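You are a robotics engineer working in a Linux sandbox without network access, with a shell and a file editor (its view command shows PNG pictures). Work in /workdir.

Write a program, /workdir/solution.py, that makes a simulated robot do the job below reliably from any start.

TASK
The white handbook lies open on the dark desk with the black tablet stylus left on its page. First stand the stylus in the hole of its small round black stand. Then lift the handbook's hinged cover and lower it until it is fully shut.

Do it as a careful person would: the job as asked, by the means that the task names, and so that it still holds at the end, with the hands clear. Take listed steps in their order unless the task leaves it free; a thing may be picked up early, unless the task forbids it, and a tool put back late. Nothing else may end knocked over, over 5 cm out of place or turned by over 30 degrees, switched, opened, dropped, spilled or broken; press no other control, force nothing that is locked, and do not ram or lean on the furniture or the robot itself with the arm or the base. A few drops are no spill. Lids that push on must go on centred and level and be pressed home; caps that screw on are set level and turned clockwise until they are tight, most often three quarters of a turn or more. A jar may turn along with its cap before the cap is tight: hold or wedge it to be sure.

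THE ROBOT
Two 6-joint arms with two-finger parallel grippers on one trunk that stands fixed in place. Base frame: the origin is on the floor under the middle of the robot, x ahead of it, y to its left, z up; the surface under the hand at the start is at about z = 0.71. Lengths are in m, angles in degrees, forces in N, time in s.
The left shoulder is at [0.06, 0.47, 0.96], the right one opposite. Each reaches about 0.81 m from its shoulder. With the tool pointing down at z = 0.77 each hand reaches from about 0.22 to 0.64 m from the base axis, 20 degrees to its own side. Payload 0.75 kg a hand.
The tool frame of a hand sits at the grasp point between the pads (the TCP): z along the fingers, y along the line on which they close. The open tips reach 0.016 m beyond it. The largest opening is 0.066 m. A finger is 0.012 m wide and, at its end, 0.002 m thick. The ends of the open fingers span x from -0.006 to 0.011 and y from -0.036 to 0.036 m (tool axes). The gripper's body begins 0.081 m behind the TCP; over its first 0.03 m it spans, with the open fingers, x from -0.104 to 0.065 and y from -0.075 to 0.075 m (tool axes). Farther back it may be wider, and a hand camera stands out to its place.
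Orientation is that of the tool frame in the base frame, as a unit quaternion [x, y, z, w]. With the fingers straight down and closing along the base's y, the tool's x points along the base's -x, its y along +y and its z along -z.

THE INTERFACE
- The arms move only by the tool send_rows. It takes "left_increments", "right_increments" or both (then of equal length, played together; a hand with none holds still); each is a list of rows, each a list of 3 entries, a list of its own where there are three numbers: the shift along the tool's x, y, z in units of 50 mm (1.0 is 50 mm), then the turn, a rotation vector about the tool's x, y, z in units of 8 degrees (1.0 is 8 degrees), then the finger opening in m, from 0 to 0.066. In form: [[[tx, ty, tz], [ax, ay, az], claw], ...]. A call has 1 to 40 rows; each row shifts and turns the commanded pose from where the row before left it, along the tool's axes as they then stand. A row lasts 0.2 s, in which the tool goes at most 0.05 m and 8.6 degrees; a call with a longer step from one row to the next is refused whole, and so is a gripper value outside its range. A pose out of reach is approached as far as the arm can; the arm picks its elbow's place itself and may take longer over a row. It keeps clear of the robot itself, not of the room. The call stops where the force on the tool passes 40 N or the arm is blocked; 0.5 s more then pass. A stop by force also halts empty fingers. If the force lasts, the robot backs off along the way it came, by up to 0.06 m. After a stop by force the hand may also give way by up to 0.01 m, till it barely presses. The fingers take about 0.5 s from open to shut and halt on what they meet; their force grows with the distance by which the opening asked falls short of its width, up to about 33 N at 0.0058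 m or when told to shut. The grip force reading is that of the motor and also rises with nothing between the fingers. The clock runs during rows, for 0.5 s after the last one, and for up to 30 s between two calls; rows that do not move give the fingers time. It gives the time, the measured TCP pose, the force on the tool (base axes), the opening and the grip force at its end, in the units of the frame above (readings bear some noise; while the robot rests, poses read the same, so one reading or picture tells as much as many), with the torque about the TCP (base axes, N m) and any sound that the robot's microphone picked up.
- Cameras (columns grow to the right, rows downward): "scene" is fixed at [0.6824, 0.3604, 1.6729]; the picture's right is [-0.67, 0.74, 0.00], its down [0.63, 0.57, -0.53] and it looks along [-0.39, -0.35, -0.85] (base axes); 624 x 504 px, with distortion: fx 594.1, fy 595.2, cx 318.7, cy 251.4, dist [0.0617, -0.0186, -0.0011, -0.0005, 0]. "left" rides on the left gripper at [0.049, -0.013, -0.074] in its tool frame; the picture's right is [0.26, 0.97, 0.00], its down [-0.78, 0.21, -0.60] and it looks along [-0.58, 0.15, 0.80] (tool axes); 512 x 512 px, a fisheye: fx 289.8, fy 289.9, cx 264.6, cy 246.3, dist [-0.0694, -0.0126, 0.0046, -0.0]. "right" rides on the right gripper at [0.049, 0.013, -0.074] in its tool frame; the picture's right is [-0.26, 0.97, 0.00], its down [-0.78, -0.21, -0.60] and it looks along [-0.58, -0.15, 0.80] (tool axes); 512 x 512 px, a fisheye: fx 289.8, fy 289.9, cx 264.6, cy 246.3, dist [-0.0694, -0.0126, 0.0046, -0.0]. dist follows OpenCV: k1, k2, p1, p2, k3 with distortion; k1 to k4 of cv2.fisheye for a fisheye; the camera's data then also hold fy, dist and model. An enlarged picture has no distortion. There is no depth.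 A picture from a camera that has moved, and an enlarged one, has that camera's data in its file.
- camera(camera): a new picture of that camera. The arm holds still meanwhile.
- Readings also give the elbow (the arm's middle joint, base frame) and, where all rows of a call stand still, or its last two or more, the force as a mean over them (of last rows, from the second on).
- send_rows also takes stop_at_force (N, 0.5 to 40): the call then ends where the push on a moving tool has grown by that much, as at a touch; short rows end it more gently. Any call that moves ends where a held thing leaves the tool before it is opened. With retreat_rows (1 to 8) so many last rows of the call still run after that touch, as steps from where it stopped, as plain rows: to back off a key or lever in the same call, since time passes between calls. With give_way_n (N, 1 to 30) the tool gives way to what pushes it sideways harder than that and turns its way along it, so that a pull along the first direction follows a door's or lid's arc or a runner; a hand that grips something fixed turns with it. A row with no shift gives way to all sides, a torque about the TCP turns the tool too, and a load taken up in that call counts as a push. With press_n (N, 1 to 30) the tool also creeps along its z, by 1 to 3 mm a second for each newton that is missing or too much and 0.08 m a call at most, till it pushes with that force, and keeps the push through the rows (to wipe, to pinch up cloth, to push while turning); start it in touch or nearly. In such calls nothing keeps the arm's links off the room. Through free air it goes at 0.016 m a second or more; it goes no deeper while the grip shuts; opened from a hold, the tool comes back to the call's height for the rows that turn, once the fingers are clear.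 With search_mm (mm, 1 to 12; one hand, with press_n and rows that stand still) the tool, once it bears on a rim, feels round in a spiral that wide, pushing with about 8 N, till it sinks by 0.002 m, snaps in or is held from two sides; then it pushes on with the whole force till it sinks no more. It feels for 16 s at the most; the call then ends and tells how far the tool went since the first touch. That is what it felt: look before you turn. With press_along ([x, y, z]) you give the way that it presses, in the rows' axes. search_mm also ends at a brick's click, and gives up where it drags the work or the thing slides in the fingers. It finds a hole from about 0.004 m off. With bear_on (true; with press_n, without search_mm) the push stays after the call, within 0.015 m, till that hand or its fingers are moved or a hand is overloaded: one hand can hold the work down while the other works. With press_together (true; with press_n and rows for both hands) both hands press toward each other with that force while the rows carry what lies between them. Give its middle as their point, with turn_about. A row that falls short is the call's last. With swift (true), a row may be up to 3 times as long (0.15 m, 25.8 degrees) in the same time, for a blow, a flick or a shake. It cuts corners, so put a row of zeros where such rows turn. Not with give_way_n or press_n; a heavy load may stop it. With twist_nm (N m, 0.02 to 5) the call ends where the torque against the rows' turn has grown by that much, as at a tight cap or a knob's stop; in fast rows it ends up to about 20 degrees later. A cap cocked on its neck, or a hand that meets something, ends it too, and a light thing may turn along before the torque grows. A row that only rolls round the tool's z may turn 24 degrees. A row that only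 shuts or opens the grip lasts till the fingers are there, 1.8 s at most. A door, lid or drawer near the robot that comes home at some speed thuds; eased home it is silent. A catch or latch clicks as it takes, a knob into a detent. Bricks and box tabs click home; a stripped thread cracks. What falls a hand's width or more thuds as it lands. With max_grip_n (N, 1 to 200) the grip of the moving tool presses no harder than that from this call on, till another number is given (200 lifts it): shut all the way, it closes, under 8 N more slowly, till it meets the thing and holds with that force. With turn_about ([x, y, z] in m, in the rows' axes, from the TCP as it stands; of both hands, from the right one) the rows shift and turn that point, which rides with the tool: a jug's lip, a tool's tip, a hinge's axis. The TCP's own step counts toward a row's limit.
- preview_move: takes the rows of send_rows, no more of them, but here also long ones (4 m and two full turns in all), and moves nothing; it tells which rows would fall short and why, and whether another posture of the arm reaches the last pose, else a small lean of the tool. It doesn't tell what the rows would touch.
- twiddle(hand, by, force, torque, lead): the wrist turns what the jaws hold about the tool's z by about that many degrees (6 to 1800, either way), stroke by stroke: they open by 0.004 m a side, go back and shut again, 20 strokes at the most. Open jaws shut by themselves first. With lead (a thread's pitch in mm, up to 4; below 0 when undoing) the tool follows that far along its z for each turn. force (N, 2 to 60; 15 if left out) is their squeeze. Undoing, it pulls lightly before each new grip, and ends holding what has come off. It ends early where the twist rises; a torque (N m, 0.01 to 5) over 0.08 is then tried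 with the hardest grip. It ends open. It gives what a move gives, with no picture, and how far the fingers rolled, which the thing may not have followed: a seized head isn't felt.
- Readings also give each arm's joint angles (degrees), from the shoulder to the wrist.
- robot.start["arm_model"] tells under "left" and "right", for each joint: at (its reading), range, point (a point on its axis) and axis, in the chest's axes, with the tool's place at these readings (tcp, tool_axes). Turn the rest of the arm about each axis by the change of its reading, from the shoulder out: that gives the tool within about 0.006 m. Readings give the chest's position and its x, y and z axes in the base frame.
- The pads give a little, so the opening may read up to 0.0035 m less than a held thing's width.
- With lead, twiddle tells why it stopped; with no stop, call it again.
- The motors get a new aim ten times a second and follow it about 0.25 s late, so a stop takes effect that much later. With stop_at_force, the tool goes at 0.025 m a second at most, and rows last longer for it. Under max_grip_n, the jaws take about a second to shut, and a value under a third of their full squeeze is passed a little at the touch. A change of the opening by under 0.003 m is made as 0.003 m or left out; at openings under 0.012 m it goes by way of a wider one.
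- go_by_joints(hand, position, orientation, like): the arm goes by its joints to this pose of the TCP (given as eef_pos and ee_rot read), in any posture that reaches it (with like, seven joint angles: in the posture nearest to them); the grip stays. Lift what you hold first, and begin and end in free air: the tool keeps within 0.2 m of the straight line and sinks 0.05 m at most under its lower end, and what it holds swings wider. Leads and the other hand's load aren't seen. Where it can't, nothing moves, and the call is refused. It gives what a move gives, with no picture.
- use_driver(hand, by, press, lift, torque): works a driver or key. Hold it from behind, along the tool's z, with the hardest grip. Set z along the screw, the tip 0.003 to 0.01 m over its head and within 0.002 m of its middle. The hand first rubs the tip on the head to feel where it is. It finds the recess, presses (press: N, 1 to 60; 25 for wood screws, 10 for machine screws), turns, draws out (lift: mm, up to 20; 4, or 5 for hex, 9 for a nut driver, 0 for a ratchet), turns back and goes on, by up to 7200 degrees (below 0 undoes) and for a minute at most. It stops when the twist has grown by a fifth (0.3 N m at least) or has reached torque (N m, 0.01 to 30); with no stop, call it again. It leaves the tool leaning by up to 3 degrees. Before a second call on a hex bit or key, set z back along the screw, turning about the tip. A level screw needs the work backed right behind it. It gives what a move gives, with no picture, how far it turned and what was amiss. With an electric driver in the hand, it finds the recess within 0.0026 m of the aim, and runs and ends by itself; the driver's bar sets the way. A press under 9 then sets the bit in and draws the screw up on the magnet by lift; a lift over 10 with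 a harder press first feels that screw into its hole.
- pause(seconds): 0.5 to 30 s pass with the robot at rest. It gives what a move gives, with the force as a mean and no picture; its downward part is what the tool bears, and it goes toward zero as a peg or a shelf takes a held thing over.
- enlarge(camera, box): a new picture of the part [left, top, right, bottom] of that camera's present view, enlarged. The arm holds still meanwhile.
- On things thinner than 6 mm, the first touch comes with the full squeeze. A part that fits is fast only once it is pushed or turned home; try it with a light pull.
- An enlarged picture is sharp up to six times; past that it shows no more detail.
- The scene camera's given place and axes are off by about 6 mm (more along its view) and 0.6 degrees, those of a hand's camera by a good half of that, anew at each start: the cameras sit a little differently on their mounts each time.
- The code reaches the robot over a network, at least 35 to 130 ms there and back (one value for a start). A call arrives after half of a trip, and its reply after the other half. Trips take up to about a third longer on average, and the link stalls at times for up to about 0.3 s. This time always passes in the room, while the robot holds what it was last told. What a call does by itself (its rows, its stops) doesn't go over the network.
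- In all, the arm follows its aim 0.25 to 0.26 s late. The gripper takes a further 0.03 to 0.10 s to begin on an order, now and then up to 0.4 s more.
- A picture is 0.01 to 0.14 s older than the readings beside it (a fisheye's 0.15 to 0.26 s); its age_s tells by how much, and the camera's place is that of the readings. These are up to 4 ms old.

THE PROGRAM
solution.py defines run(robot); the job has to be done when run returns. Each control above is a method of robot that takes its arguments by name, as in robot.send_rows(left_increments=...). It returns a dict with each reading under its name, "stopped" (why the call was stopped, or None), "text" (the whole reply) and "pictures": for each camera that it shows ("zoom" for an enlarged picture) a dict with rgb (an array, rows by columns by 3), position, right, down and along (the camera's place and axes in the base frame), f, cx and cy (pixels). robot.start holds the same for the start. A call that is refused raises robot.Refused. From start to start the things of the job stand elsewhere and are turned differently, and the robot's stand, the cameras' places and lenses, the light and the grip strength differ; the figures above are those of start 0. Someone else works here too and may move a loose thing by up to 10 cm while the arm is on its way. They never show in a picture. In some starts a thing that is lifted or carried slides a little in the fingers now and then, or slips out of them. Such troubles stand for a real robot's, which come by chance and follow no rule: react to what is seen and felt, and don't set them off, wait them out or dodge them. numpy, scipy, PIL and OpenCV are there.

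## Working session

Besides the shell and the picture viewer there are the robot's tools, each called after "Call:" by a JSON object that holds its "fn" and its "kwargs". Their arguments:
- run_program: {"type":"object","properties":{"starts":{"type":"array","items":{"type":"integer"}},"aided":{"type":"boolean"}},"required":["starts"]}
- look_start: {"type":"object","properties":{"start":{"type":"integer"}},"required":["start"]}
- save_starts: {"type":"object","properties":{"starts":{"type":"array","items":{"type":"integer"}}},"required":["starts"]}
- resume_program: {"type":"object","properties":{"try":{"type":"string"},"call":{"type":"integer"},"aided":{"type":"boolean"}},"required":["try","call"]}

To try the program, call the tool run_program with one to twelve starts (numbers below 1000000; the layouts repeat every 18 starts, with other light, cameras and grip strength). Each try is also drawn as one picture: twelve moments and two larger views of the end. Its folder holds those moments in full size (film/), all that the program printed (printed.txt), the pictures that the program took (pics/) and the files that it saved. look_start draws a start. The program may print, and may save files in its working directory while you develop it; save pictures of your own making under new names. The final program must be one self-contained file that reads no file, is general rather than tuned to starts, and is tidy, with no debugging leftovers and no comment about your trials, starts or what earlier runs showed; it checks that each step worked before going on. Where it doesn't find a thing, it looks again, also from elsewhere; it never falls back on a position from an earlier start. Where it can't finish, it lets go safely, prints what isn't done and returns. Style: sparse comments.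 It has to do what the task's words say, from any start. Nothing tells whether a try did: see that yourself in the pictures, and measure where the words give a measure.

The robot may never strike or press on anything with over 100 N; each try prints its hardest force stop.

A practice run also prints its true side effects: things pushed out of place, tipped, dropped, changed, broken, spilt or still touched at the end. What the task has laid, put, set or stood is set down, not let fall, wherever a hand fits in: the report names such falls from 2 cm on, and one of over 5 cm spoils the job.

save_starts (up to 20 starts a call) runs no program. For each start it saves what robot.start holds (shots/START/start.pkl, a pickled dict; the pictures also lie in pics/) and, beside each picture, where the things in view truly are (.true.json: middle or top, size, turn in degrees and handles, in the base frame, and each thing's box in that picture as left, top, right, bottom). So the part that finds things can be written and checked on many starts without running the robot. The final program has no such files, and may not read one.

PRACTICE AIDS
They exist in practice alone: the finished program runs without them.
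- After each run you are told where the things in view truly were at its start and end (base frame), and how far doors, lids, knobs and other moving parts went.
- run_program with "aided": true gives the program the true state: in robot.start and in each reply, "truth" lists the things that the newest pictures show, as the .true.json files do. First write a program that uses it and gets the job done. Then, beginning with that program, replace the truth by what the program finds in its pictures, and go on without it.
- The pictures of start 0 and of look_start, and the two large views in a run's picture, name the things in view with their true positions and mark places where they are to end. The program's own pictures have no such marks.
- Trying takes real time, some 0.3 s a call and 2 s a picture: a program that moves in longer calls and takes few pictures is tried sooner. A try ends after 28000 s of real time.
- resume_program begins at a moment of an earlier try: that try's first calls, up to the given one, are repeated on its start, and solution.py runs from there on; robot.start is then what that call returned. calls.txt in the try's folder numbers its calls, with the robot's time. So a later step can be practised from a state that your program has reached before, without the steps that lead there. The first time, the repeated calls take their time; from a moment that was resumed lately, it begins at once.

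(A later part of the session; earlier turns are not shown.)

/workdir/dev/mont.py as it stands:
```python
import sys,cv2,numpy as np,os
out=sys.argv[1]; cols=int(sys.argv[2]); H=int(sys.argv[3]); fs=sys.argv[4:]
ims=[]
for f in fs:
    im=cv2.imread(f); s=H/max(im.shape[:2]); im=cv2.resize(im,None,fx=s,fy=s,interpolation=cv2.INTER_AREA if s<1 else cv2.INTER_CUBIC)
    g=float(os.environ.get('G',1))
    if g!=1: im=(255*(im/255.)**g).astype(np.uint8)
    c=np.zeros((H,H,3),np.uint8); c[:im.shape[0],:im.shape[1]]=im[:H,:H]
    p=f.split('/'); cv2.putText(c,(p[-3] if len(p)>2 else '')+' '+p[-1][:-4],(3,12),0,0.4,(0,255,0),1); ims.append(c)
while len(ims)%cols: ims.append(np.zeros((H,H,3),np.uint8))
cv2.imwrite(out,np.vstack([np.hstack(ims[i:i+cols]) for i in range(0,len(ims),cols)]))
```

```bash
cd /workdir; sed -n 420,860p dev/main.py
```

```text
    around = np.linspace(0, 2 * np.pi, 24, endpoint=False)
    front = np.radians(bearing(view.p - centre)) + np.linspace(-1.5, 1.5, 16)
    return shifted(np.concatenate([circle(0.006, STAND_TOP - 0.0066, 1, around), circle(0.0194, STAND_TOP, 1, around),
                                   circle(0.021, STAND_TOP, -1, around), circle(0.0216, DESK, 1, front)]),
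                   centre - DESK * Z)


def stand_scores(view, centre, shifts):
    outline, mm = stand_outline(view, centre), view.pixels(0.001, centre)
    return (view.score(shifted(outline[:24:2], shifts), 2.5 * mm, 0.7)
            + view.score(shifted(outline[1:24:2], shifts), max(0.8 * mm, 1), 0.7) / 2
            + view.score(shifted(outline[72::2], shifts), 3 * mm, 0.4)
            + view.score(shifted(outline[24:72:2], shifts), max(0.8 * mm, 1), 0.25))


def stand_candidates(view, book, count=4):
    xs, ys = np.arange(-0.2, 0.2, 0.0025), np.arange(-0.48, -0.1, 0.0025)
    middle = at_height(book.p, DESK) + [0, -0.27, 0]
    shifts = grid(xs, ys + 0.27, [0])
    scores = stand_scores(view, middle, shifts).reshape(len(xs), len(ys))
    return [middle + shifts[i * len(ys) + j] for i, j in peaks(scores, count, 8)]


def fit_stand(view, guess, reach):
    """Where the stand appears near a guess, or None."""
    shifts = grid(steps(reach, 0.001), steps(reach, 0.001), [0])
    guess = guess + shifts[stand_scores(view, guess, shifts).argmax()]
    x, (seen,) = fit(lambda x: [(view, stand_outline(view, guess + x))], np.zeros(3),
                     [0.005, 0.005, 0.001], (5, 4, 3, 2, 2), 0.08)
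    hole = view.score(stand_outline(view, guess + x)[:24], view.pixels(0.002, guess), 0.5)
    print('   stand', (guess + x) * 1e3, 'hole', round(hole, 2), seen[:24].sum(), seen[24:72].sum(), seen[72:].sum())  #D
    return guess + x if hole > 0.5 and seen[:24].sum() >= 11 and seen.sum() >= 30 else None


def centred_on_stand(view, stand, reach):
    """The view, turned so that the stand appears at its place, or None."""
    shifts = grid(steps(reach, 0.0012), steps(reach, 0.0012)) @ view.R.T[:2]
    seems = stand + shifts[stand_scores(view, stand, shifts).argmax()]
    view = view.turned(seems, stand)
    seems = fit_stand(view, stand, 0.002)
    return None if seems is None else view.turned(seems, stand)


def fit_upright(view, guess, stations, reach, lean):
    """How a stylus near an upright guess appears in one view, and at which stations its sides show."""
    toward, about = unit(np.cross(guess.axis, np.cross(view.p - guess.nib, guess.axis))), stations.mean()
    start = guess.moved(align_stylus(view, guess, toward, (reach, reach, lean), 0.4, stations, about)[0], about)
    x, (seen,) = fit(lambda x: [(view, start.moved(x, about).outline(view, stations))], np.zeros(6),
                     [0.003, 0.003, 0.003, 0.02, 0.02, 0.02], (5, 4, 3, 2, 2), 0.08)
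    print('   upright', (start.moved(x, about).nib - guess.nib) * 1e3, round(seen.mean(), 2), seen.reshape(2, -1)[:, :6].sum(), seen.reshape(2, -1)[:, -3:].sum())  #D
    return start.moved(x, about), seen.reshape(2, -1)


def triangulate(guess, sightings, up):
    """The stylus near a guess that suits the sightings (eye, how it appears, where its sides show).

    Also gives the doubt about its nib's place across the direction up; infinite where the sightings disagree.
    """
    def misses(x):
        stylus, rows = guess.moved(x, 0.01), [x / [0.01, 0.01, 0.01, 0.06, 0.06, 0.06]]
        for eye, seen, shows in sightings:
            across = unit(np.cross(seen.axis, seen.nib - eye))
            along = unit(np.cross(across, seen.nib - eye))
            rows.append([(stylus.point(0.01) - eye) @ across / 0.0005,
                         (stylus.point(0.05) - eye) @ across / 0.0005 * (shows[:, 6:].mean() > 0.6),
                         (stylus.nib - eye) @ along / 0.001 * (shows[:, :6].sum() >= 6)])
        return np.concatenate(rows)

    result = least_squares(misses, np.zeros(6), x_scale=0.01)
    spread = np.linalg.inv(result.jac.T @ result.jac)[:3, :3]
    agree = np.abs(result.fun[6:]).max() < 3 and any(shows[:, :6].sum() >= 6 for *_, shows in sightings)
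    print('   triangulate', len(sightings), result.x[:3] * 1e3, np.degrees(result.x[3:]), result.fun[6:], round(1e3 * np.sqrt(np.trace(spread) - up @ spread @ up), 1))  #D
    return guess.moved(result.x, 0.01), np.sqrt(np.trace(spread) - up @ spread @ up) if agree else np.inf


def posture(side, p, R):
    """The room that the joints have left at a pose (degrees, below 0 if out of reach), the wrist and the elbow."""
    shoulder, wrist = SHOULDERS[side], p - HAND * R[:, 2]
    reach = min(norm(wrist - shoulder), STRETCH + 0.01)
    out = unit((wrist - shoulder) * [1, 1, 0])
    across = np.cross(Z, out)
    lift = (np.arccos(unit(wrist - shoulder)[2])
            - np.arccos((UPPER_ARM ** 2 + reach ** 2 - FOREARM ** 2) / (2 * UPPER_ARM * reach)))
    elbow = shoulder + UPPER_ARM * (np.sin(lift) * out + np.cos(lift) * Z)
    forearm = unit(wrist - elbow)
    bend = np.degrees(np.arccos(np.clip(forearm @ unit(elbow - shoulder), -1, 1)))
    pitch_axis = unit(np.cross(forearm, R[:, 2]))
    pitch = np.degrees(np.arccos(np.clip(forearm @ R[:, 2], -1, 1)))
    rolls = np.degrees([np.arctan2(np.cross(across, pitch_axis) @ forearm, across @ pitch_axis),
                        np.arctan2(np.cross(pitch_axis, R[:, 1]) @ R[:, 2], pitch_axis @ R[:, 1])])
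    room = min(81 - np.degrees(lift), 700 * (STRETCH - reach), 166 - bend, pitch - 5, 126 - pitch,
               175 - np.abs(rolls).max())
    return room, wrist, elbow


def drawn_in(side, p, R):
    """The pose, moved toward the shoulder if the arm cannot stretch that far."""
    return SHOULDERS[side] + clipped(p - HAND * R[:, 2] - SHOULDERS[side], STRETCH) + HAND * R[:, 2], R


def clearance(side, p, R, points):
    """The least distance from the points to the gripper and the forearm."""
    local = ((points - p) @ R)[:, None]
    gripper = norm(np.maximum(np.maximum(GRIPPER_BOXES[:, 0] - local, local - GRIPPER_BOXES[:, 1]), 0)).min()
    _, wrist, elbow = posture(side, p, R)
    t = np.clip((points - wrist) @ (elbow - wrist) / norm(elbow - wrist) ** 2, 0, 1)
    return min(gripper, norm(points - wrist - t[:, None] * (elbow - wrist)).min() - 0.035)


def gripper_corners(p, R):
    return p + np.concatenate([grid(*box.T) for box in GRIPPER_BOXES]) @ R.T


def tilted(yaw, pitch=0.0, roll=0.0):
    return rot(Z, yaw) @ rot(X, roll) @ rot(Y, pitch) @ DOWN


def plumb(R, direction, goal):
    """R after the smallest turn that takes a direction to a goal."""
    return spin(unit(np.cross(direction, goal)) * np.arccos(np.clip(direction @ goal, -1, 1))) @ R


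def line(a, b, spacing=0.01):
    return np.linspace(a, b, int(norm(b - a) / spacing) + 2)


class Link:
    """The robot's controls, its latest readings and the poses that the arms were last told."""

    def __init__(self, robot):
        self.robot, self.readings = robot, dict(robot.start)
        self.commands = {side: self.pose(side) for side in SIDES}

    def pose(self, side):
        return (np.array(self.readings[side + "_eef_pos"], float),
                Rotation.from_quat(self.readings[side + "_ee_rot"]).as_matrix())

    def call(self, control, **arguments):
        reply = getattr(self.robot, control)(**arguments)
        heard(reply, self.readings, arguments)  #D
        self.readings.update(reply)
        if reply["stopped"]:
            self.commands = {side: self.pose(side) for side in SIDES}
        return reply

    def picture(self, camera):
        return self.call("camera", camera=camera)["pictures"][camera]

    def enlarged(self, camera, box):
        return self.call("enlarge", camera=camera, box=box)["pictures"]["zoom"]


class SceneCamera:
    def __init__(self, link):
        self.link, self.correction, self.last = link, np.zeros(6), None
        self.doubt = [0.005] * 3 + [0.007] * 3

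    def correct(self, x):
        """Takes over a correction of its pose, for good: the things are placed by this camera."""
        self.correction, self.doubt = self.correction + x[:6], [1e-5] * 6
        self.last = self.last.moved(x)

    def look(self):
        self.last = View(self.link.picture("scene")).moved(self.correction)
        return self.last

    def zoom(self, points):
        return View(self.link.enlarged("scene", self.last.box(points))).moved(self.correction)


class Arm:
    """One arm and its camera. Its pose is the motors' reading plus the correction that the camera last gave."""

    doubt = [0.003] * 3 + [0.03] * 3

    def __init__(self, link, side):
        self.link, self.side = link, side
        self.sign = 1 if side == "left" else -1
        self.error, self.mount = np.zeros(6), np.zeros(6)
        self.opening, self.last = OPEN, None

    @property
    def read_p(self):
        return self.link.pose(self.side)[0]

    @property
    def read_R(self):
        return self.link.pose(self.side)[1]

    @property
    def width(self):
        return self.link.readings[self.side + "_grip_width"]

    @property
    def p(self):
        return self.read_p + self.error[:3]

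    @property
    def R(self):
        return spin(self.error[3:]) @ self.read_R

    def send(self, commands):
        """Sends a row for each commanded pose. False if the robot stopped or fell short on the way."""
        for i in range(0, len(commands), 40):
            poses = [self.link.commands[self.side]] + commands[i:i + 40]
            rows = [[((q - p) @ R / 0.05).tolist(), (np.degrees(turn_between(R, Q)) @ R / 8).tolist(), self.opening]
                    for (p, R), (q, Q) in zip(poses, poses[1:])]
            stopped = self.link.call("send_rows", **{self.side + "_increments": rows})["stopped"]
            if stopped:
                if "left the tool" in stopped:
                    self.opening = AJAR
                return False
            p, R = poses[-1]
            short = norm(p - self.read_p) > 0.05 or norm(turn_between(R, self.read_R)) > 0.2
            print('STOPPED short', self.side, p * 1e3, self.read_p * 1e3) if short else None  #D
            self.link.commands[self.side] = self.link.pose(self.side) if short else (p, R)
            if short:
                return False
        return True

    def grip(self, opening):
        self.opening = opening
        return self.send([self.link.commands[self.side]] * 4)

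    def follow(self, poses, step=0.025):
        """Moves through poses. The command keeps the lead that it has over the soft joints."""
        commands, (p, R) = [], self.link.commands[self.side]
        lead = clipped(p - self.read_p, 0.035) - self.error[:3]
        lean = spin(clipped(turn_between(self.read_R, R), 0.07)) @ spin(-self.error[3:])
        for goal_p, goal_R in poses:
            shift, turn = goal_p + lead - p, turn_between(R, lean @ goal_R)
            n = int(max(norm(shift) / step, norm(turn) / min(6 * step, 0.12))) + 1
            commands += [drawn_in(self.side, p + t * shift, spin(t * turn) @ R) for t in np.arange(1, n + 1) / n]
            p, R = commands[-1]
        return self.send(commands + commands[-1:])

    def go(self, p, R, step=0.025):
        return self.follow([(p, R)], step)

    def reach(self, p, R, within, step=0.012, from_above=False):
        """Repeats a move until the joints have got there; from above, so that a descent can follow."""
        for _ in range(12):
            hop = [(p + 0.03 * Z, R)] if from_above and self.p[2] < p[2] - within / 2 else []
            if not self.follow(hop + [(p, R)], step):
                return False
            if norm(p - self.p) < within and norm(turn_between(self.R, R)) < 12 * within:
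                break
        print('   reach', self.side, _ + 1, (p - self.p) * 1e3) if _ > 5 else None  #D
        return norm(p - self.p) < within + 0.006

    def sink(self, p, R):
        """Goes down to p in short steps. False if the hand comes to rest on something above it."""
        pushed = 0.0
        while self.p[2] > p[2] + 0.0005:
            z, step = self.p[2], np.clip(self.p[2] - p[2], 0.001, 0.0025)
            if not self.go(at_height(self.p + clipped((p - self.p) * [1, 1, 0], 0.0012), z - step), R):
                return False
            pushed = pushed + step - (z - self.p[2]) if z - self.p[2] < 0.4 * step else 0.0
            if pushed > 0.0045:
                return False
        return True

    def rise(self, z):
        for _ in range(2):
            if self.p[2] < z - 0.03:
                self.go(at_height(self.p, z), self.R, 0.015)

    def home(self, z=TRAVEL):
        return np.array([0.33, 0.25 * self.sign, z])

    def travel(self, p, R, z=TRAVEL):
        """Goes to a pose at the height z, by way of the place where the wrist is free to roll."""
        self.rise(z)
        z = max(z, p[2])
        middle = -45 * self.sign
        yaws = [(bearing(plumb(Q, Q[:, 2], -Z)[:, 1]) - 90 - middle + 180) % 360 - 180 + middle for Q in (self.R, R)]
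        via = [(self.home(z), tilted(yaw)) for yaw in np.linspace(*yaws, 4)] if abs(yaws[1] - yaws[0]) > 50 else []
        return self.follow(via + [(at_height(p, z), R)]) and (p[2] == z or self.go(p, R, 0.02))

    def park(self):
        if norm(self.p - self.home(1.05)) > 0.04 or norm(turn_between(self.R, DOWN)) > 0.2:
            self.travel(self.home(1.05), DOWN)

    def holds(self):
        return self.opening == 0 and 0.006 < self.width < 0.014

    def let_go(self):
        """Eases off what the fingers may bear on, opens them and rises."""
        self.go(self.p + 0.006 * Z, self.R)
        self.grip(AJAR)
        self.rise(0.88)

    def tool_view(self, picture):
        view = View(picture)
        view.p, view.R = self.read_R.T @ (view.p - self.read_p), self.read_R.T @ view.R
        return view

    def view(self, picture):
        view = self.tool_view(picture).moved(self.mount)
        hide_gripper(view, self.width)
        view.p, view.R = self.p + self.R @ view.p, self.R @ view.R
        return view

    def look(self):
        self.last = self.view(self.link.picture(self.side))
        return self.last

    def zoom(self, points):
        return self.view(self.link.enlarged(self.side, self.last.box(points)))

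    def calibrate(self):
        """Finds how the camera sits on its mount from the fingers' outlines against the paper."""
        view, fingers = self.tool_view(self.link.picture(self.side)), finger_outline(self.width)
        shifts = grid(steps(0.008, 0.002), steps(0.008, 0.002), steps(0.012, 0.004))
        shift = shifts[view.score(shifted(fingers, -shifts), 4, 0.5).argmax()]
        mount, (seen,) = fit(lambda x: [(view.moved(x), fingers)], np.r_[shift, 0, 0, 0],
                             [0.004] * 3 + [0.002] * 3, (6, 4, 2, 2), 0.1)
        print('   mount', self.side, mount[:3] * 1e3, seen.sum())  #D
        if seen.mean() > 0.6:
            self.mount = mount
        return seen.mean() > 0.6

    def correct(self, x):
        """Takes over a correction of the last view's pose."""
        p = self.last.p + x[:3] + spin(x[3:6]) @ (self.p - self.last.p)
        self.error = np.r_[p - self.read_p, turn_between(self.read_R, spin(x[3:6]) @ self.R)]
        self.last = self.last.moved(x)

    def localise(self, book, span=4):
        """Corrects the hand's pose by the book's outline."""
        view, outline = self.look(), book.outline()
        turns = np.radians(grid(*[steps(span, 2)] * 3))
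        trials = np.einsum("nij,mki->nmkj", Rotation.from_rotvec(turns).as_matrix(), shifted(outline[::2], -view.p))
        turn = turns[(view.score(shifted(trials, view.p), 8, 0.7) - 0.3 * norm(turns) ** 2).argmax()]
        x, (seen,) = fit(lambda x: [(view.moved(x), outline)], np.r_[0, 0, 0, turn],
                         [0.006] * 3 + [0.08] * 3, (16, 12, 8, 5, 3, 2), 0.2)
        good = (seen.reshape(6, -1).sum(1) >= 5).sum() >= 2 and seen.sum() >= 24 and norm(x[:3]) < 0.025
        if good:
            self.correct(x)
        print('   localise', self.side, x[:3] * 1e3, np.degrees(x[3:]), seen.reshape(6, -1).sum(1), 'err', self.error[:3] * 1e3, np.degrees(self.error[3:]), '' if good else 'BAD')  #D
        return good


def grasp_pose(stylus, s, tilt, depth=0.004):
    """The pose with the pads at s from the nib and the fingertips' lowest corner depth under the axis."""
    R = tilted(bearing(-stylus.axis), np.degrees(np.arcsin(stylus.axis[2])) - tilt)
    lowest = min(R[2] @ [x, 0, 0.016] for x in (0, 0.0095))
    return at_height(stylus.point(s) - R @ PAD, stylus.point(s)[2] - depth - lowest), R


def upright_pose(held, nib, R):
    """The pose near R that holds the stylus upright with its nib at a point."""
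    R = plumb(R, R @ held.axis, Z)
    return nib - R @ held.nib, R


def plan_grasp(side, places, obstacles, to_stand):
    """The place along the stylus and the tool's tilt toward the nib that suit all the places, or None."""
    fingers, options = grid([0.005], [-0.02, 0.02], [0.012, -0.005, -0.02, -0.04]), []
    for s, tilt in grid(np.arange(0.045 if to_stand else 0.035, 0.116, 0.01), np.arange(0, 41, 5)):
        poses = [grasp_pose(stylus, s, tilt) for stylus in places]
        # How high the gripper would pass over the desk with the stylus in its stand.
        height = HOLE_BOTTOM - DESK + ((gripper_corners(*poses[0]) - places[0].nib) @ places[0].axis).min()
        if to_stand and height < 0.025:
            continue
        room = min(posture(side, p + z * Z, R)[0] for p, R in poses for z in (0, 0.06))
        gap = min(clearance(side, p + z * Z, R, PLATFORM) for p, R in poses for z in (0, 0.03, 0.06))
        free = norm(((obstacles - poses[0][0]) @ poses[0][1])[:, None] - fingers).min()
        if room > 5 and gap > 0.012:
            margin = min(room, 14) / 4 + min(gap, 0.028) * 200 + min(free, 0.025) * 250
            strain = 30 * abs(s - 0.075) + abs(tilt - 20 - 15 * to_stand) / 40
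            options.append((margin + to_stand * min(height, 0.05) * 80 - strain, s, tilt))
    return max(options)[1:] if options else None


def plan_insertion(held, stand):
    """The right hand's orientation over the stand, or None."""
    options = []
    for yaw in range(-120, 61, 10):
        poses = [upright_pose(held, at_height(stand, z), tilted(yaw, 55)) for z in (HOLE_BOTTOM, STAND_TOP + 0.04)]
        room = min(posture("right", *pose)[0] for pose in poses)
        gap = min(clearance("right", p - back * R[:, 2], R, PLATFORM) for p, R in poses for back in (0, 0.06))
        if room > 3 and gap > 0.012 and gripper_corners(*poses[0])[:, 2].min() > DESK + 0.015:
            options.append((min(room, 15) / 5 + min(gap, 0.035) * 150 - abs(yaw + 85) / 80, yaw))
    return tilted(max(options)[1], 55) if options else None


def plan_watch(stand, book, right_pose, scene):
    """Poses of the left hand that see the stand from other sides than the scene camera, best first."""
    nib, other, options = at_height(stand, STAND_TOP + 0.03), gripper_corners(*right_pose), []
    for x, y, z in grid(steps(0.14, 0.07), [-0.04, 0, 0.05, 0.1], [0.9, 0.96, 1.02]):
        p = book.point([x, y, z])
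        slant = np.degrees(np.arctan2(norm((p - nib)[:2]) + 0.07, z + 0.04 - nib[2]))
        R = tilted(bearing(nib - p), -np.clip(slant - 40, 0, 30))
        eye = p + R @ [0.049, -0.013, -0.074]
        if posture("left", p, R)[0] < 10 or clearance("left", p, R, PLATFORM) < 0.04:
            continue
        if clearance("left", p, R, other) > 0.08 and clearance("right", *right_pose, line(nib, eye)[3:]) > 0.01:
            sight = unit(eye - nib)
            parallax = np.arccos(unit(at_height(eye - nib, 0)) @ unit(at_height(scene - nib, 0)))
            blocks = clearance("left", p, R, line(nib, scene)) < 0.03
            worth = min(parallax, 0.9) + 2 * min(sight[2], 0.72) - 0.5 * norm(eye - nib) - blocks
            options.append((worth, p, R, sight))
    chosen = []
    for _, p, R, sight in sorted(options, key=itemgetter(0), reverse=True):
        if all(sight @ former[2] < np.cos(0.25) for former in chosen):
            chosen.append((p, R, sight))
    return [pose[:2] for pose in chosen[:4]]


LOOKOUTS = {"right": [(-0.03, -0.05, DOWN), (-0.02, -0.28, DOWN)],
            "left": [(-0.08, 0.05, tilted(-85, -10)), (0.05, 0.1, tilted(-100, -12)), (-0.03, 0.1, DOWN),
                     (-0.09, 0.14, tilted(-80, -15)), (-0.02, 0.03, tilted(-90, -8))]}
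# The cover's angle and the distance from the hinge at which a fingertip bears it.
LIFT = [(178, 0.195)] + [(angle, 0.192) for angle in range(171, 86, -7)]
WAIT = (72, 0.198)
LOWER = ([(angle, 0.197) for angle in range(66, 9, -7)]
         + [(6, 0.197), (3.5, 0.2), (2, 0.205), (1, 0.211), (0.4, 0.216), (0.2, 0.222), (0.2, 0.23), (0.4, 0.24)])


def bearing_pose(book, side, x, yaw, angle, radius):
    """The pose of an open hand whose lower fingertip lies at this place on the cover's way."""
    sign, roll = (1, -55) if side == "left" else (-1, 48)
    R = book.R @ tilted(yaw, 0, roll)
    return book.point(HINGE + x * X - radius * rot(X, -angle) @ Y) - R @ (FINGERTIP * [1, sign, 1]), R


def plan_cover(book, stand):
    """For each hand its place along the cover's edge and its yaw, or None."""
    stylus = line(stand, stand + 0.16 * Z)
    options = []
    for x, yaw in grid(steps(0.075, 0.015), steps(30, 10)):
        poses = [bearing_pose(book, "right", x, yaw, *at) for at in [WAIT] + LOWER[::3] + LOWER[-1:]]
        room = min(posture("right", *pose)[0] for pose in poses)
        gap = min(min(clearance("right", *pose, stylus) - 0.012, clearance("right", *pose, PLATFORM)) for pose in poses)
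        if room > 2 and gap > 0.003:
            options.append((min(room, 12) / 4 + min(gap, 0.035) * 200 - 10 * abs(x) - abs(yaw) / 40, x, yaw))
    for _, x, yaw in sorted(options, reverse=True):
        other = gripper_corners(*bearing_pose(book, "right", x, yaw, *WAIT))
        for left_x in sorted(steps(0.075, 0.015), key=abs):
            poses = [bearing_pose(book, "left", left_x, 0, *at) for at in LIFT[::4] + [(75, 0.192)]]
```

```bash
cd /workdir; sed -n 860,1284p dev/main.py
```

```text
            poses = [bearing_pose(book, "left", left_x, 0, *at) for at in LIFT[::4] + [(75, 0.192)]]
            fits = all(posture("left", *pose)[0] > 5 and clearance("left", *pose, PLATFORM) > 0.025 for pose in poses)
            if fits and abs(left_x - x) > 0.07 and clearance("left", *poses[-1], other) > 0.025:
                print('   cover plan', round(left_x, 3), round(x, 3), yaw)  #D
                return (left_x, 0), (x, yaw)
    return None


class Job:
    def __init__(self, robot):
        link = Link(robot)
        self.scene, self.left, self.right = SceneCamera(link), Arm(link, "left"), Arm(link, "right")
        self.book, self.stand, self.missed = Book(0.4, 0, 0), None, []

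    def other(self, arm):
        return self.left if arm is self.right else self.right

    def cameras(self, *arms):
        """The scene camera, then the hands' cameras from several places."""
        yield self.scene
        for arm in arms:
            for x, y, R in LOOKOUTS[arm.side]:
                p, other = self.book.point([x, y, TRAVEL]), gripper_corners(self.other(arm).p, self.other(arm).R)
                if posture(arm.side, p, R)[0] > 5 and clearance(arm.side, p, R, other) > 0.05:
                    arm.travel(p, R)
                    arm.localise(self.book, 6)
                    yield arm
            arm.park()
        yield self.scene

    def park(self):
        self.left.park()
        self.right.park()

    def find_book(self):
        for camera in self.cameras(self.right, self.left):
            view = camera.look()
            guess = search_book(view, self.book.p, 0.16)
            x, (seen,) = fit(lambda x: [(view.moved(x), Book(*guess + x[6:]).outline())], np.zeros(9),
                             camera.doubt + [0.05, 0.05, 10], (10, 6, 4, 2, 2), 0.2)
            print('book', (guess + x[6:]) * [1e3, 1e3, 1], seen.reshape(6, -1).sum(1), tell('handbook'))  #D
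            if (seen.reshape(6, -1).sum(1) >= 10).sum() >= 3:
                camera.correct(x)
                self.book = Book(*guess + x[6:])
                return
        raise Unfinished("the handbook is not to be seen")

    def empty_stand(self, camera):
        for guess in stand_candidates(camera.look(), self.book):
            stand = fit_stand(camera.zoom(guess + grid(*[[-0.05, 0.05]] * 2, [0, 0.03])), guess, 0.008)
            if stand is not None:
                return at_height(stand, DESK)
        return None

    def find_stand(self):
        for camera in self.cameras(self.left):
            stand = self.empty_stand(camera)
            if stand is not None:
                self.stand = stand
                print('stand', self.stand * 1e3, tell('pen stand'))  #D
                return True
        return False

    def stand_has_moved(self):
        """Whether the stand no longer shows at its place, and shows empty at another."""
        shifts = grid(steps(0.012, 0.001), steps(0.012, 0.001), [0])
        for camera in (self.left, self.scene):
            camera.look()
            view = camera.zoom(self.stand + grid(*[[-0.05, 0.05]] * 2, [0, 0.03]))
            print('   still there', round(stand_scores(view, self.stand, shifts).max(), 2))  #D
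            if stand_scores(view, self.stand, shifts).max() > 1.4:
                return False
        return any(stand is not None and norm(stand - self.stand) > 0.015
                   for stand in map(self.empty_stand, (self.left, self.scene)))

    def match_stylus(self, camera, guess):
        around = guess.point(np.array([-0.03, STYLUS_LENGTH + 0.03]))[:, None] + grid(*[[-0.015, 0.015]] * 2, [0])
        view, match = camera.zoom(around.reshape(-1, 3)), fit_on_paper if self.book.bears(guess) else fit_on_desk
        return max(match(view, guess), match(view, guess.flipped()), key=itemgetter(1))

    def find_stylus(self):
        """The lying stylus. A streak on the desk where a pick has already failed counts only if no other shows."""
        tried = []
        for camera in self.cameras(self.right, self.left):
            view, on_desk = camera.look(), []
            guesses = [*stylus_candidates(view, self.book), *stylus_candidates(view.tinted(), self.book)]
            for guess in sorted(guesses, key=self.book.bears, reverse=True):
                stylus, quality = self.match_stylus(camera, guess)
                if quality > 1 and self.book.bears(guess):
                    print('stylus', stylus.middle * 1e3, round(bearing(-stylus.axis)), tell('stylus'))  #D
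                    return stylus
                if quality > 1:
                    misses = sum(norm(stylus.middle - place) < 0.03 for place in self.missed)
                    (tried if misses else on_desk).append((stylus, quality - 0.1 * misses))
            if on_desk:
                print('stylus on desk', max(on_desk, key=itemgetter(1))[0].middle * 1e3, tell('stylus'))  #D
                return max(on_desk, key=itemgetter(1))[0]
        if not tried:
            raise Unfinished("the stylus is not to be seen")
        return max(tried, key=itemgetter(1))[0]

    def calibrate(self, arm):
        y = 0.2 if arm is self.left else -0.01
        for dx, dy in ((-0.05, 0), (-0.03, 0.03), (-0.06, -0.025)):
            arm.travel(self.book.point([dx, y + dy, 0.85]), DOWN, 0.9)
            if arm.calibrate():
                break
        arm.localise(self.book, 12)

    def sight(self, arm, guess):
        """Corrects the hand's pose and the lying stylus from close by. None if the stylus is not there."""
        if not self.book.bears(guess):
            arm.localise(self.book, 2)
            x, score = align_stylus(arm.last.tinted(), guess, Z, (0.008, 0.014, 5), 0.15)
            draw([(arm.last, guess.moved(x).outline(arm.last))], [np.ones(99, bool)])  #D
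            print('   desk sight', x[:3] * 1e3, np.degrees(x[3:]), round(score, 2), 'p', arm.p * 1e3, tell('stylus'))  #D
            return guess.moved(x) if score > 0.56 else None
        view, book = arm.look(), self.book.outline()

        def model(x):
            return [(view.moved(x), book), (view.moved(x), guess.moved(x[6:]).outline(view.moved(x)))]

        fits = [fit(model, np.r_[np.zeros(6), start], arm.doubt + lying_sigma(guess), (10, 7, 5, 3, 2, 2), 0.1)
                for start in (align_stylus(view, guess, Z, (0.008, 0.014, 4), 0.8)[0], np.zeros(6))]
        x, (_, seen) = max(fits, key=lambda result: result[1][1].mean())
        print('   sight', x[:3] * 1e3, np.degrees(x[3:6]), x[6:9] * 1e3, np.degrees(x[9:]), [round(f[1][1].mean(), 2) for f in fits], 'p', arm.p * 1e3, tell('stylus'))  #D
        if seen.mean() < 0.35:
            return None
        arm.correct(x)
        return guess.moved(x[6:])

    def pick(self, arm, stylus, s, tilt):
        """Grips the stylus and lifts it a little. Returns it in the tool frame, or None."""
        p, R = grasp_pose(stylus, s, tilt)
        arm.opening = AJAR
        arm.travel(p + 0.06 * Z, R, 0.89)
        arm.localise(self.book, 6)
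        for height, within in ((0.035, 0.004), (0.016, 0.002)):
            stylus = self.sight(arm, stylus) if arm.reach(p + height * Z, R, within, from_above=True) else None
            if stylus is None:
                return None
            p, R = grasp_pose(stylus, s, tilt)
        arm.reach(p + 0.009 * Z, R, 0.0015, from_above=True)
        # On the dark desk the height is less certain, so the fingers go a little lower.
        if not arm.sink(p if self.book.bears(stylus) else p - 0.003 * Z, R):
            print('   touched', (arm.p - p) * 1e3)  #D
            arm.reach(at_height(p, arm.p[2] + 0.0015), R, 0.001, from_above=True)
        stylus = self.sight(arm, stylus)
        if stylus is None:
            return None
        miss = grasp_pose(stylus, s, tilt)[0] - arm.p
        print('   miss', miss * 1e3)  #D
        if abs(miss @ arm.R[:, 1]) > 0.007 or miss[2] < -0.003 and self.book.bears(stylus):
            return None
        held = stylus.seen_from(arm.p, arm.R)
        if not arm.grip(0.0):
            arm.grip(0.0)
        if 0.007 < arm.width < 0.014:
            arm.go(arm.p + 0.05 * Z, R, 0.01)
        print('   gripped', arm.width, tell('stylus'))  #D
        if not arm.holds():
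            return None
        axis = unit(held.axis * [1, 0, 1])
        return Stylus(held.point(s) * [1, 0, 1] - s * axis, axis)

    def obstacles(self, stylus):
        """Points of the stand, and of the book if the stylus lies beside it."""
        stand = self.stand + grid(steps(0.018, 0.009), steps(0.018, 0.009), [0.01, 0.03])
        page = self.book.point(grid(steps(BOOK_WIDTH / 2, 0.01), steps(BOOK_LENGTH / 2, 0.01), [PAGE]))
        return stand if self.book.bears(stylus) else np.concatenate([stand, page])

    def resting_place(self, yaw=0):
        axis = self.book.R @ rot(Z, yaw) @ -X
        return Stylus(self.book.point([0, -0.03, PAGE + STYLUS_RADIUS]) - STYLUS_LENGTH / 2 * axis, axis)

    def lay(self, arm, place, grasp):
        """Lays the stylus down, if the hand still holds it, and lets go."""
        p, R = grasp_pose(place, *grasp)
        if arm.holds():
            self.other(arm).park()
            arm.travel(p + 0.06 * Z, R, max(arm.p[2], 0.85))
            arm.localise(self.book, 6)
            arm.reach(p + 0.012 * Z, R, 0.003, from_above=True)
            arm.sink(p - 0.008 * Z, R)
        arm.let_go()

    def fetch(self, stylus):
        """Lays a stylus that is hard to see, or awkward for the right hand, on the middle of the page."""
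        arms = (self.left, self.right) if stylus.middle[1] > 0 else (self.right, self.left)
        for place, arm in itertools.product(map(self.resting_place, (0, 70, -70)), arms):
            for lying, laid in ((stylus, place), (stylus.flipped(), place.flipped())):
                grasp = plan_grasp(arm.side, [lying, laid], self.obstacles(stylus), False)
                if grasp is None:
                    continue
                self.other(arm).park()
                if self.pick(arm, lying, *grasp):
                    self.lay(arm, laid, grasp)
                else:
                    self.missed.append(stylus.middle)
                    arm.let_go()
                return
        raise Unfinished("the stylus is out of reach")

    def watch(self, poses, held, reach, lean):
        """Measures the held stylus against the stand with the scene camera and the left hand's, or gives None."""
        left, right, sightings, best = self.left, self.right, [], (0.0032, None)
        stations = STATIONS[STATIONS < min(-held.nib @ held.axis - 0.008, 0.055)]
        for i, pose in enumerate([None] + poses):
            if pose is None:
                self.scene.look()
            else:
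                if norm(pose[0] - left.p) > 0.04:
                    left.travel(*pose, min(pose[0][2], left.p[2]))
                left.localise(self.book, 6)
            guess = held.carried(right.p, right.R)
            around = self.stand + grid(*[[-0.05, 0.05]] * 2, [-0.01, guess.point(0.07)[2] - DESK])
            view = centred_on_stand((left if pose else self.scene).zoom(around), self.stand, 0.03)
            if view is None:
                continue
            stylus, seen = fit_upright(view, guess, stations, reach, lean)
            if seen.mean() < 0.45 and (pose is None or seen[:, :6].sum() < 8):
                continue
            sighting = (view.p - right.p) @ right.R, stylus.seen_from(right.p, right.R), seen
            for n in range(1, len(sightings) + 1):
                for former in itertools.combinations(sightings, n):
                    measured, doubt = triangulate(held, [*former, sighting], Z @ right.R)
                    best = min(best, (doubt, measured), key=itemgetter(0))
            if best[0] < 0.0018:
                poses.insert(0, poses.pop(i - 1))
                break
            sightings.append(sighting)
        return best[1]

    def aim(self, held, R, poses):
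        """Brings the nib over the hole. Returns the stylus in the tool frame, or None if that failed."""
        arm = self.right
        for i, height in enumerate((0.036, 0.026, 0.026, 0.026, 0.026)):
            if arm.holds():
                arm.reach(*upright_pose(held, at_height(self.stand, STAND_TOP + height), R), 0.003, from_above=True)
            former, held = held, self.watch(poses, held, *((0.014, 6) if i else (0.03, 14))) if arm.holds() else None
            if held is None:
                break
            stylus = held.carried(arm.p, arm.R)
            print('aim', (stylus.nib - self.stand) * 1e3, np.degrees(stylus.axis[:2]), 'middle', (stylus.middle - self.stand) * 1e3, tell('stylus', 'pen stand'))  #D
            if (i and norm((arm.R @ (held.nib - former.nib))[:2]) < 0.003
                    and norm((stylus.nib - self.stand)[:2]) < 0.005 and norm(stylus.axis[:2]) < 0.06):
                return held
        return None

    def insert(self, held):
        """Sets the held stylus into the hole. True if its nib went down to the bottom."""
        arm = self.right
        for _ in range(3):
            R = plan_insertion(held, self.stand)
            if R is None:
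                return False
            above = upright_pose(held, at_height(self.stand, STAND_TOP + 0.05), R)
            self.left.park()
            arm.travel(*above, above[0][2])
            if not arm.holds():
                return False
            arm.localise(self.book, 8)
            aimed = self.aim(held, R, plan_watch(self.stand, self.book, above, self.scene.last.p))
            if not arm.holds():
                return False
            if aimed is not None:
                held = aimed
                arm.reach(*upright_pose(held, at_height(self.stand, STAND_TOP + 0.008), R), 0.002, from_above=True)
                arm.sink(*upright_pose(held, at_height(self.stand, HOLE_BOTTOM - 0.008), R))
                print('sunk', (held.carried(arm.p, arm.R).nib - self.stand) * 1e3, arm.width, tell('stylus', 'pen stand'))  #D
                at_bottom = held.carried(arm.p, arm.R).nib[2] < HOLE_BOTTOM + 0.013
                if not arm.holds() or at_bottom and not self.stand_has_moved():
                    return True
            arm.rise(above[0][2] + 0.02)
            self.find_stand()
        return False

    def release(self):
        """Lets go of the standing stylus and draws the fingers back along themselves."""
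        arm = self.right
        arm.go(arm.p + 0.006 * Z, arm.R)
        arm.grip(0.05)
        arm.go(arm.p - 0.06 * arm.R[:, 2] + 0.02 * Z, arm.R, 0.01)
        print('released', tell('stylus', 'pen stand'))  #D

    def stands(self):
        """Whether two looks show the stylus upright at the stand."""
        upright, count = Stylus(at_height(self.stand, HOLE_BOTTOM), Z), 0
        for camera in self.cameras(self.left):
            camera.look()
            view = camera.zoom(self.stand + grid(*[[-0.035, 0.035]] * 2, [0, 0.175]))
            count += fit_upright(view, upright, STATIONS[STATIONS > 0.03], 0.018, 9)[1].mean() > 0.45
            if count == 2:
                return True
        return False

    def stand_stylus(self):
        self.calibrate(self.left)
        self.left.park()
        self.calibrate(self.right)
        for _ in range(10):
            self.park()
            self.find_book()
            if not self.find_stand():
                raise Unfinished("the stand is not to be seen")
            stylus = self.find_stylus()
            self.left.park()
            grasp = plan_grasp("right", [stylus], self.obstacles(stylus), True) if self.book.bears(stylus) else None
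            print('grasp', grasp)  #D
            if grasp is None:
                self.fetch(stylus)
                continue
            held = self.pick(self.right, stylus, *grasp)
            if held is None:
                self.right.let_go()
                continue
            try:
                if self.insert(held):
                    self.release()
            finally:
                if self.right.opening == 0:
                    self.lay(self.right, self.resting_place(), grasp)
            self.park()
            if self.stands():
                return
        raise Unfinished("the stylus could not be stood")

    def cover_state(self, camera):
        view = camera.look()
        gap = view.pixels(0.006, at_height(self.book.p, PAGE))
        cover, spine = view.score(self.book.cover(), gap, 0.4), view.score(self.book.spine(), gap, 0.4)
        page = view.score(self.book.page().reshape(3, -1, 3, 3), gap, 0.4)
        face = view.sample(view.project(self.book.point(grid(steps(0.08, 0.005), steps(0.09, 0.005), [PAGE]))))
        printed = (face < 0.6 * np.percentile(np.nan_to_num(face), 90)).mean()
        print('cover', round(cover, 2), round(spine, 2), page * 10, round(printed, 2), tell('handbook cover'))  #D
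        if cover > 0.5:
            return "open"
        return "shut" if spine > 0.5 and page.min() > 0.4 and printed > 0.35 else "unclear"

    def swing_cover(self):
        """The left hand lifts the cover over the upright, the right one takes it and eases it down.

        True if the fingertip that presses it home at the end comes to rest at the shut cover's height.
        """
        left, right, book = self.left, self.right, self.book
        plan = plan_cover(book, self.stand)
        if plan is None:
            raise Unfinished("there is no room to shut the cover")
        places = dict(zip((left, right), plan))

        def pose(arm, angle, radius=0.197):
            return bearing_pose(book, arm.side, *places[arm], angle, radius)

        def learn(arm, p, R):
            there = arm.localise(book, 8) and arm.reach(p, R, 0.004, 0.02) and arm.localise(book, 2)
            return arm.error if there else None

        # The open book is the only landmark, so the errors at both ends of each way are taken beforehand.
        left.opening = right.opening = OPEN
        left.travel(*pose(left, 115))
        left_high = learn(left, *pose(left, 115))
        p, R = pose(left, *LIFT[0])
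        outside = p - 0.06 * R[:, 2]
        left.travel(outside + 0.06 * Z, R)
        left_low = learn(left, outside, R)
        right.travel(*pose(right, 25))
        right_low = learn(right, *pose(right, 10))
        right.follow([pose(right, 30), pose(right, 55), pose(right, *WAIT)])
        right_high = learn(right, *pose(right, *WAIT))
        if any(error is None for error in (left_high, left_low, right_low, right_high)):
            return False
        if not left.localise(book, 2) or norm(left.error[:3] - left_low[:3]) > 0.008:
            return False
        if not all(left.reach(p - back * R[:, 2], R, 0.004, 0.008) for back in (0.04, 0.02, 0)):
            return False
        for angle, radius in LIFT[1:]:
            left.error = left_high + (left_low - left_high) * np.interp(angle, [115, 178], [0, 1])
            left.reach(*pose(left, angle, radius), 0.006, 0.008)
            print('lift', angle, (pose(left, angle, radius)[0] - left.p) * 1e3, tell('handbook cover'))  #D
        if self.cover_state(self.scene) == "open":
            return False
        for arm, angle in ((left, 83), (left, 78), (right, 67), (left, 73)):
            arm.reach(*pose(arm, angle), 0.004, 0.005)
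            print('over', arm.side, angle, tell('handbook cover'))  #D
        left.go(*pose(left, 105, 0.24))
        for angle, radius in LOWER:
            right.error = right_low + (right_high - right_low) * np.interp(angle, [10, WAIT[0]], [0, 1])
            right.reach(*pose(right, angle, radius), *((0.006, 0.008) if angle > 8 else (0.002, 0.003)))
            print('lower', angle, (pose(right, angle, radius)[0] - right.p) * 1e3, tell('handbook cover'))  #D
        p, R = pose(right, 0)
        for over in (right.p + 0.07 * Z, p + 0.07 * Z, p + 0.014 * Z):
            right.reach(over, R, 0.005)
        right.sink(p - 0.008 * Z, R)
        print('pressed', (right.p - p) * 1e3, tell('handbook cover'))  #D
        return right.p[2] < p[2] + 0.01

    def looks_shut(self):
        states = map(self.cover_state, self.cameras(self.left))
        return next((state for state in states if state != "unclear"), "unclear") == "shut"

    def shut_cover(self):
        self.park()
        for _ in range(3):
            self.find_book()
            pressed = self.swing_cover()
            self.park()
            if pressed and self.looks_shut():
                return
        raise Unfinished("the cover is not shut")


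def run(robot):
    job = Job(robot)
    undone = "the stylus is not in its stand and the handbook is not shut"
    try:
        job.find_book()
        job.stand_stylus()
        undone = "the handbook is not shut"
        job.shut_cover()
        undone = "the stylus is not in its stand"
        if not job.stands():
            raise Unfinished("it was not seen there at the end")
    except (Unfinished, robot.Refused) as trouble:
        print(f"Not done: {undone} ({trouble}).")
    job.park()
```

```bash
cd /workdir; python3 dev/mont.py /tmp/m207.jpg 4 480 runs/031_start207/fit042.jpg runs/031_start207/fit043.jpg runs/031_start207/fit044.jpg runs/031_start207/fit045.jpg runs/031_start207/fit060.jpg runs/031_start207/fit061.jpg runs/031_start207/fit062.jpg runs/031_start207/fit063.jpg; cat dev/dbg.py; cat dev/build.sh; cat dev/ed.py
```

```text
np.set_printoptions(suppress=True, linewidth=220, precision=1, legacy='1.25')
DRAW = {'on': True, 'n': 0, 'ims': [], 'save': True, 'truth': {}}
def draw(pairs, seen):
    if not DRAW['on']: return
    groups = {}
    for (v, o), ok in zip(pairs, seen):
        im = groups.setdefault(id(v.rgb), (255 * (v.rgb[..., ::-1] / 255.) ** 0.65).astype(np.uint8).copy())
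        for i, u in enumerate(v.project(o[:, 0])):
            if np.abs(u).max() < 2000: cv2.circle(im, tuple(np.round(u * 16).astype(int).tolist()), 20, (0, 220, 0) if ok[i] else (0, 0, 255), -1, cv2.LINE_AA, 4)
    for im in groups.values():
        DRAW['n'] += 1
        if DRAW['save']: cv2.imwrite('fit%03d.jpg' % DRAW['n'], im)
        else: DRAW['ims'].append(im)
    if DRAW['save']: print('[%d]' % DRAW['n'], end='')
def heard(reply, old, args):
    for side in ('left', 'right'):
        k = side + '_eef_pos'
        if k not in reply: pass
        elif side + '_increments' not in args and norm(np.subtract(reply[k], old[k])) > 0.003: print('   drift', side, np.subtract(reply[k], old[k]) * 1e3, reply['time'])
    if reply.get('stopped'): print('STOPPED', reply['time'], reply['stopped'])
    for k, v in reply.items():
        if any(w in k for w in ('sound', 'hear', 'short', 'micro')): print('NOTE', reply['time'], k, str(v)[:200])
    if 'truth' in reply: DRAW['truth'] = {t['name']: t for t in reply['truth']}
    DRAW['time'] = reply.get('time', DRAW.get('time'))
def tell(*names):
    T = DRAW['truth']
    return 't=%s ' % DRAW.get('time') + ' '.join('%s %s' % (n, [T[n].get(k) for k in ('centre', 'yaw', 'tilt', 'now') if k in T[n]]) for n in names if n in T)

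import builtins
LOG = []
def print(*a, end=chr(10)):
    if not DRAW['save'] or (a and str(a[0]).startswith(('Not done', 'STOPPED', 'NOTE'))): builtins.print(*a, end=end)
    if DRAW['save']:
        with open('log.txt', 'a') as f: builtins.print(*a, end=end, file=f)
#!/bin/sh
cd /workdir/dev
if [ "$1" = final ]; then grep -v '#D$' main.py > ../solution.py; else cat main.py dbg.py $1 > ../solution.py; fi
python3 -m py_compile ../solution.py
s=open('/workdir/dev/main.py').read()
def rep(a,b,n=1):
    global s
    assert s.count(a)>=1,a
    assert n==0 or s.count(a)==n,(s.count(a),a)
    s=s.replace(a,b)
def between(a,b,new):
    global s
    i=s.index(a); j=s.index(b,i) if b else len(s)
    s=s[:i]+new+s[j:]
def save(): open('/workdir/dev/main.py','w').write(s)
```

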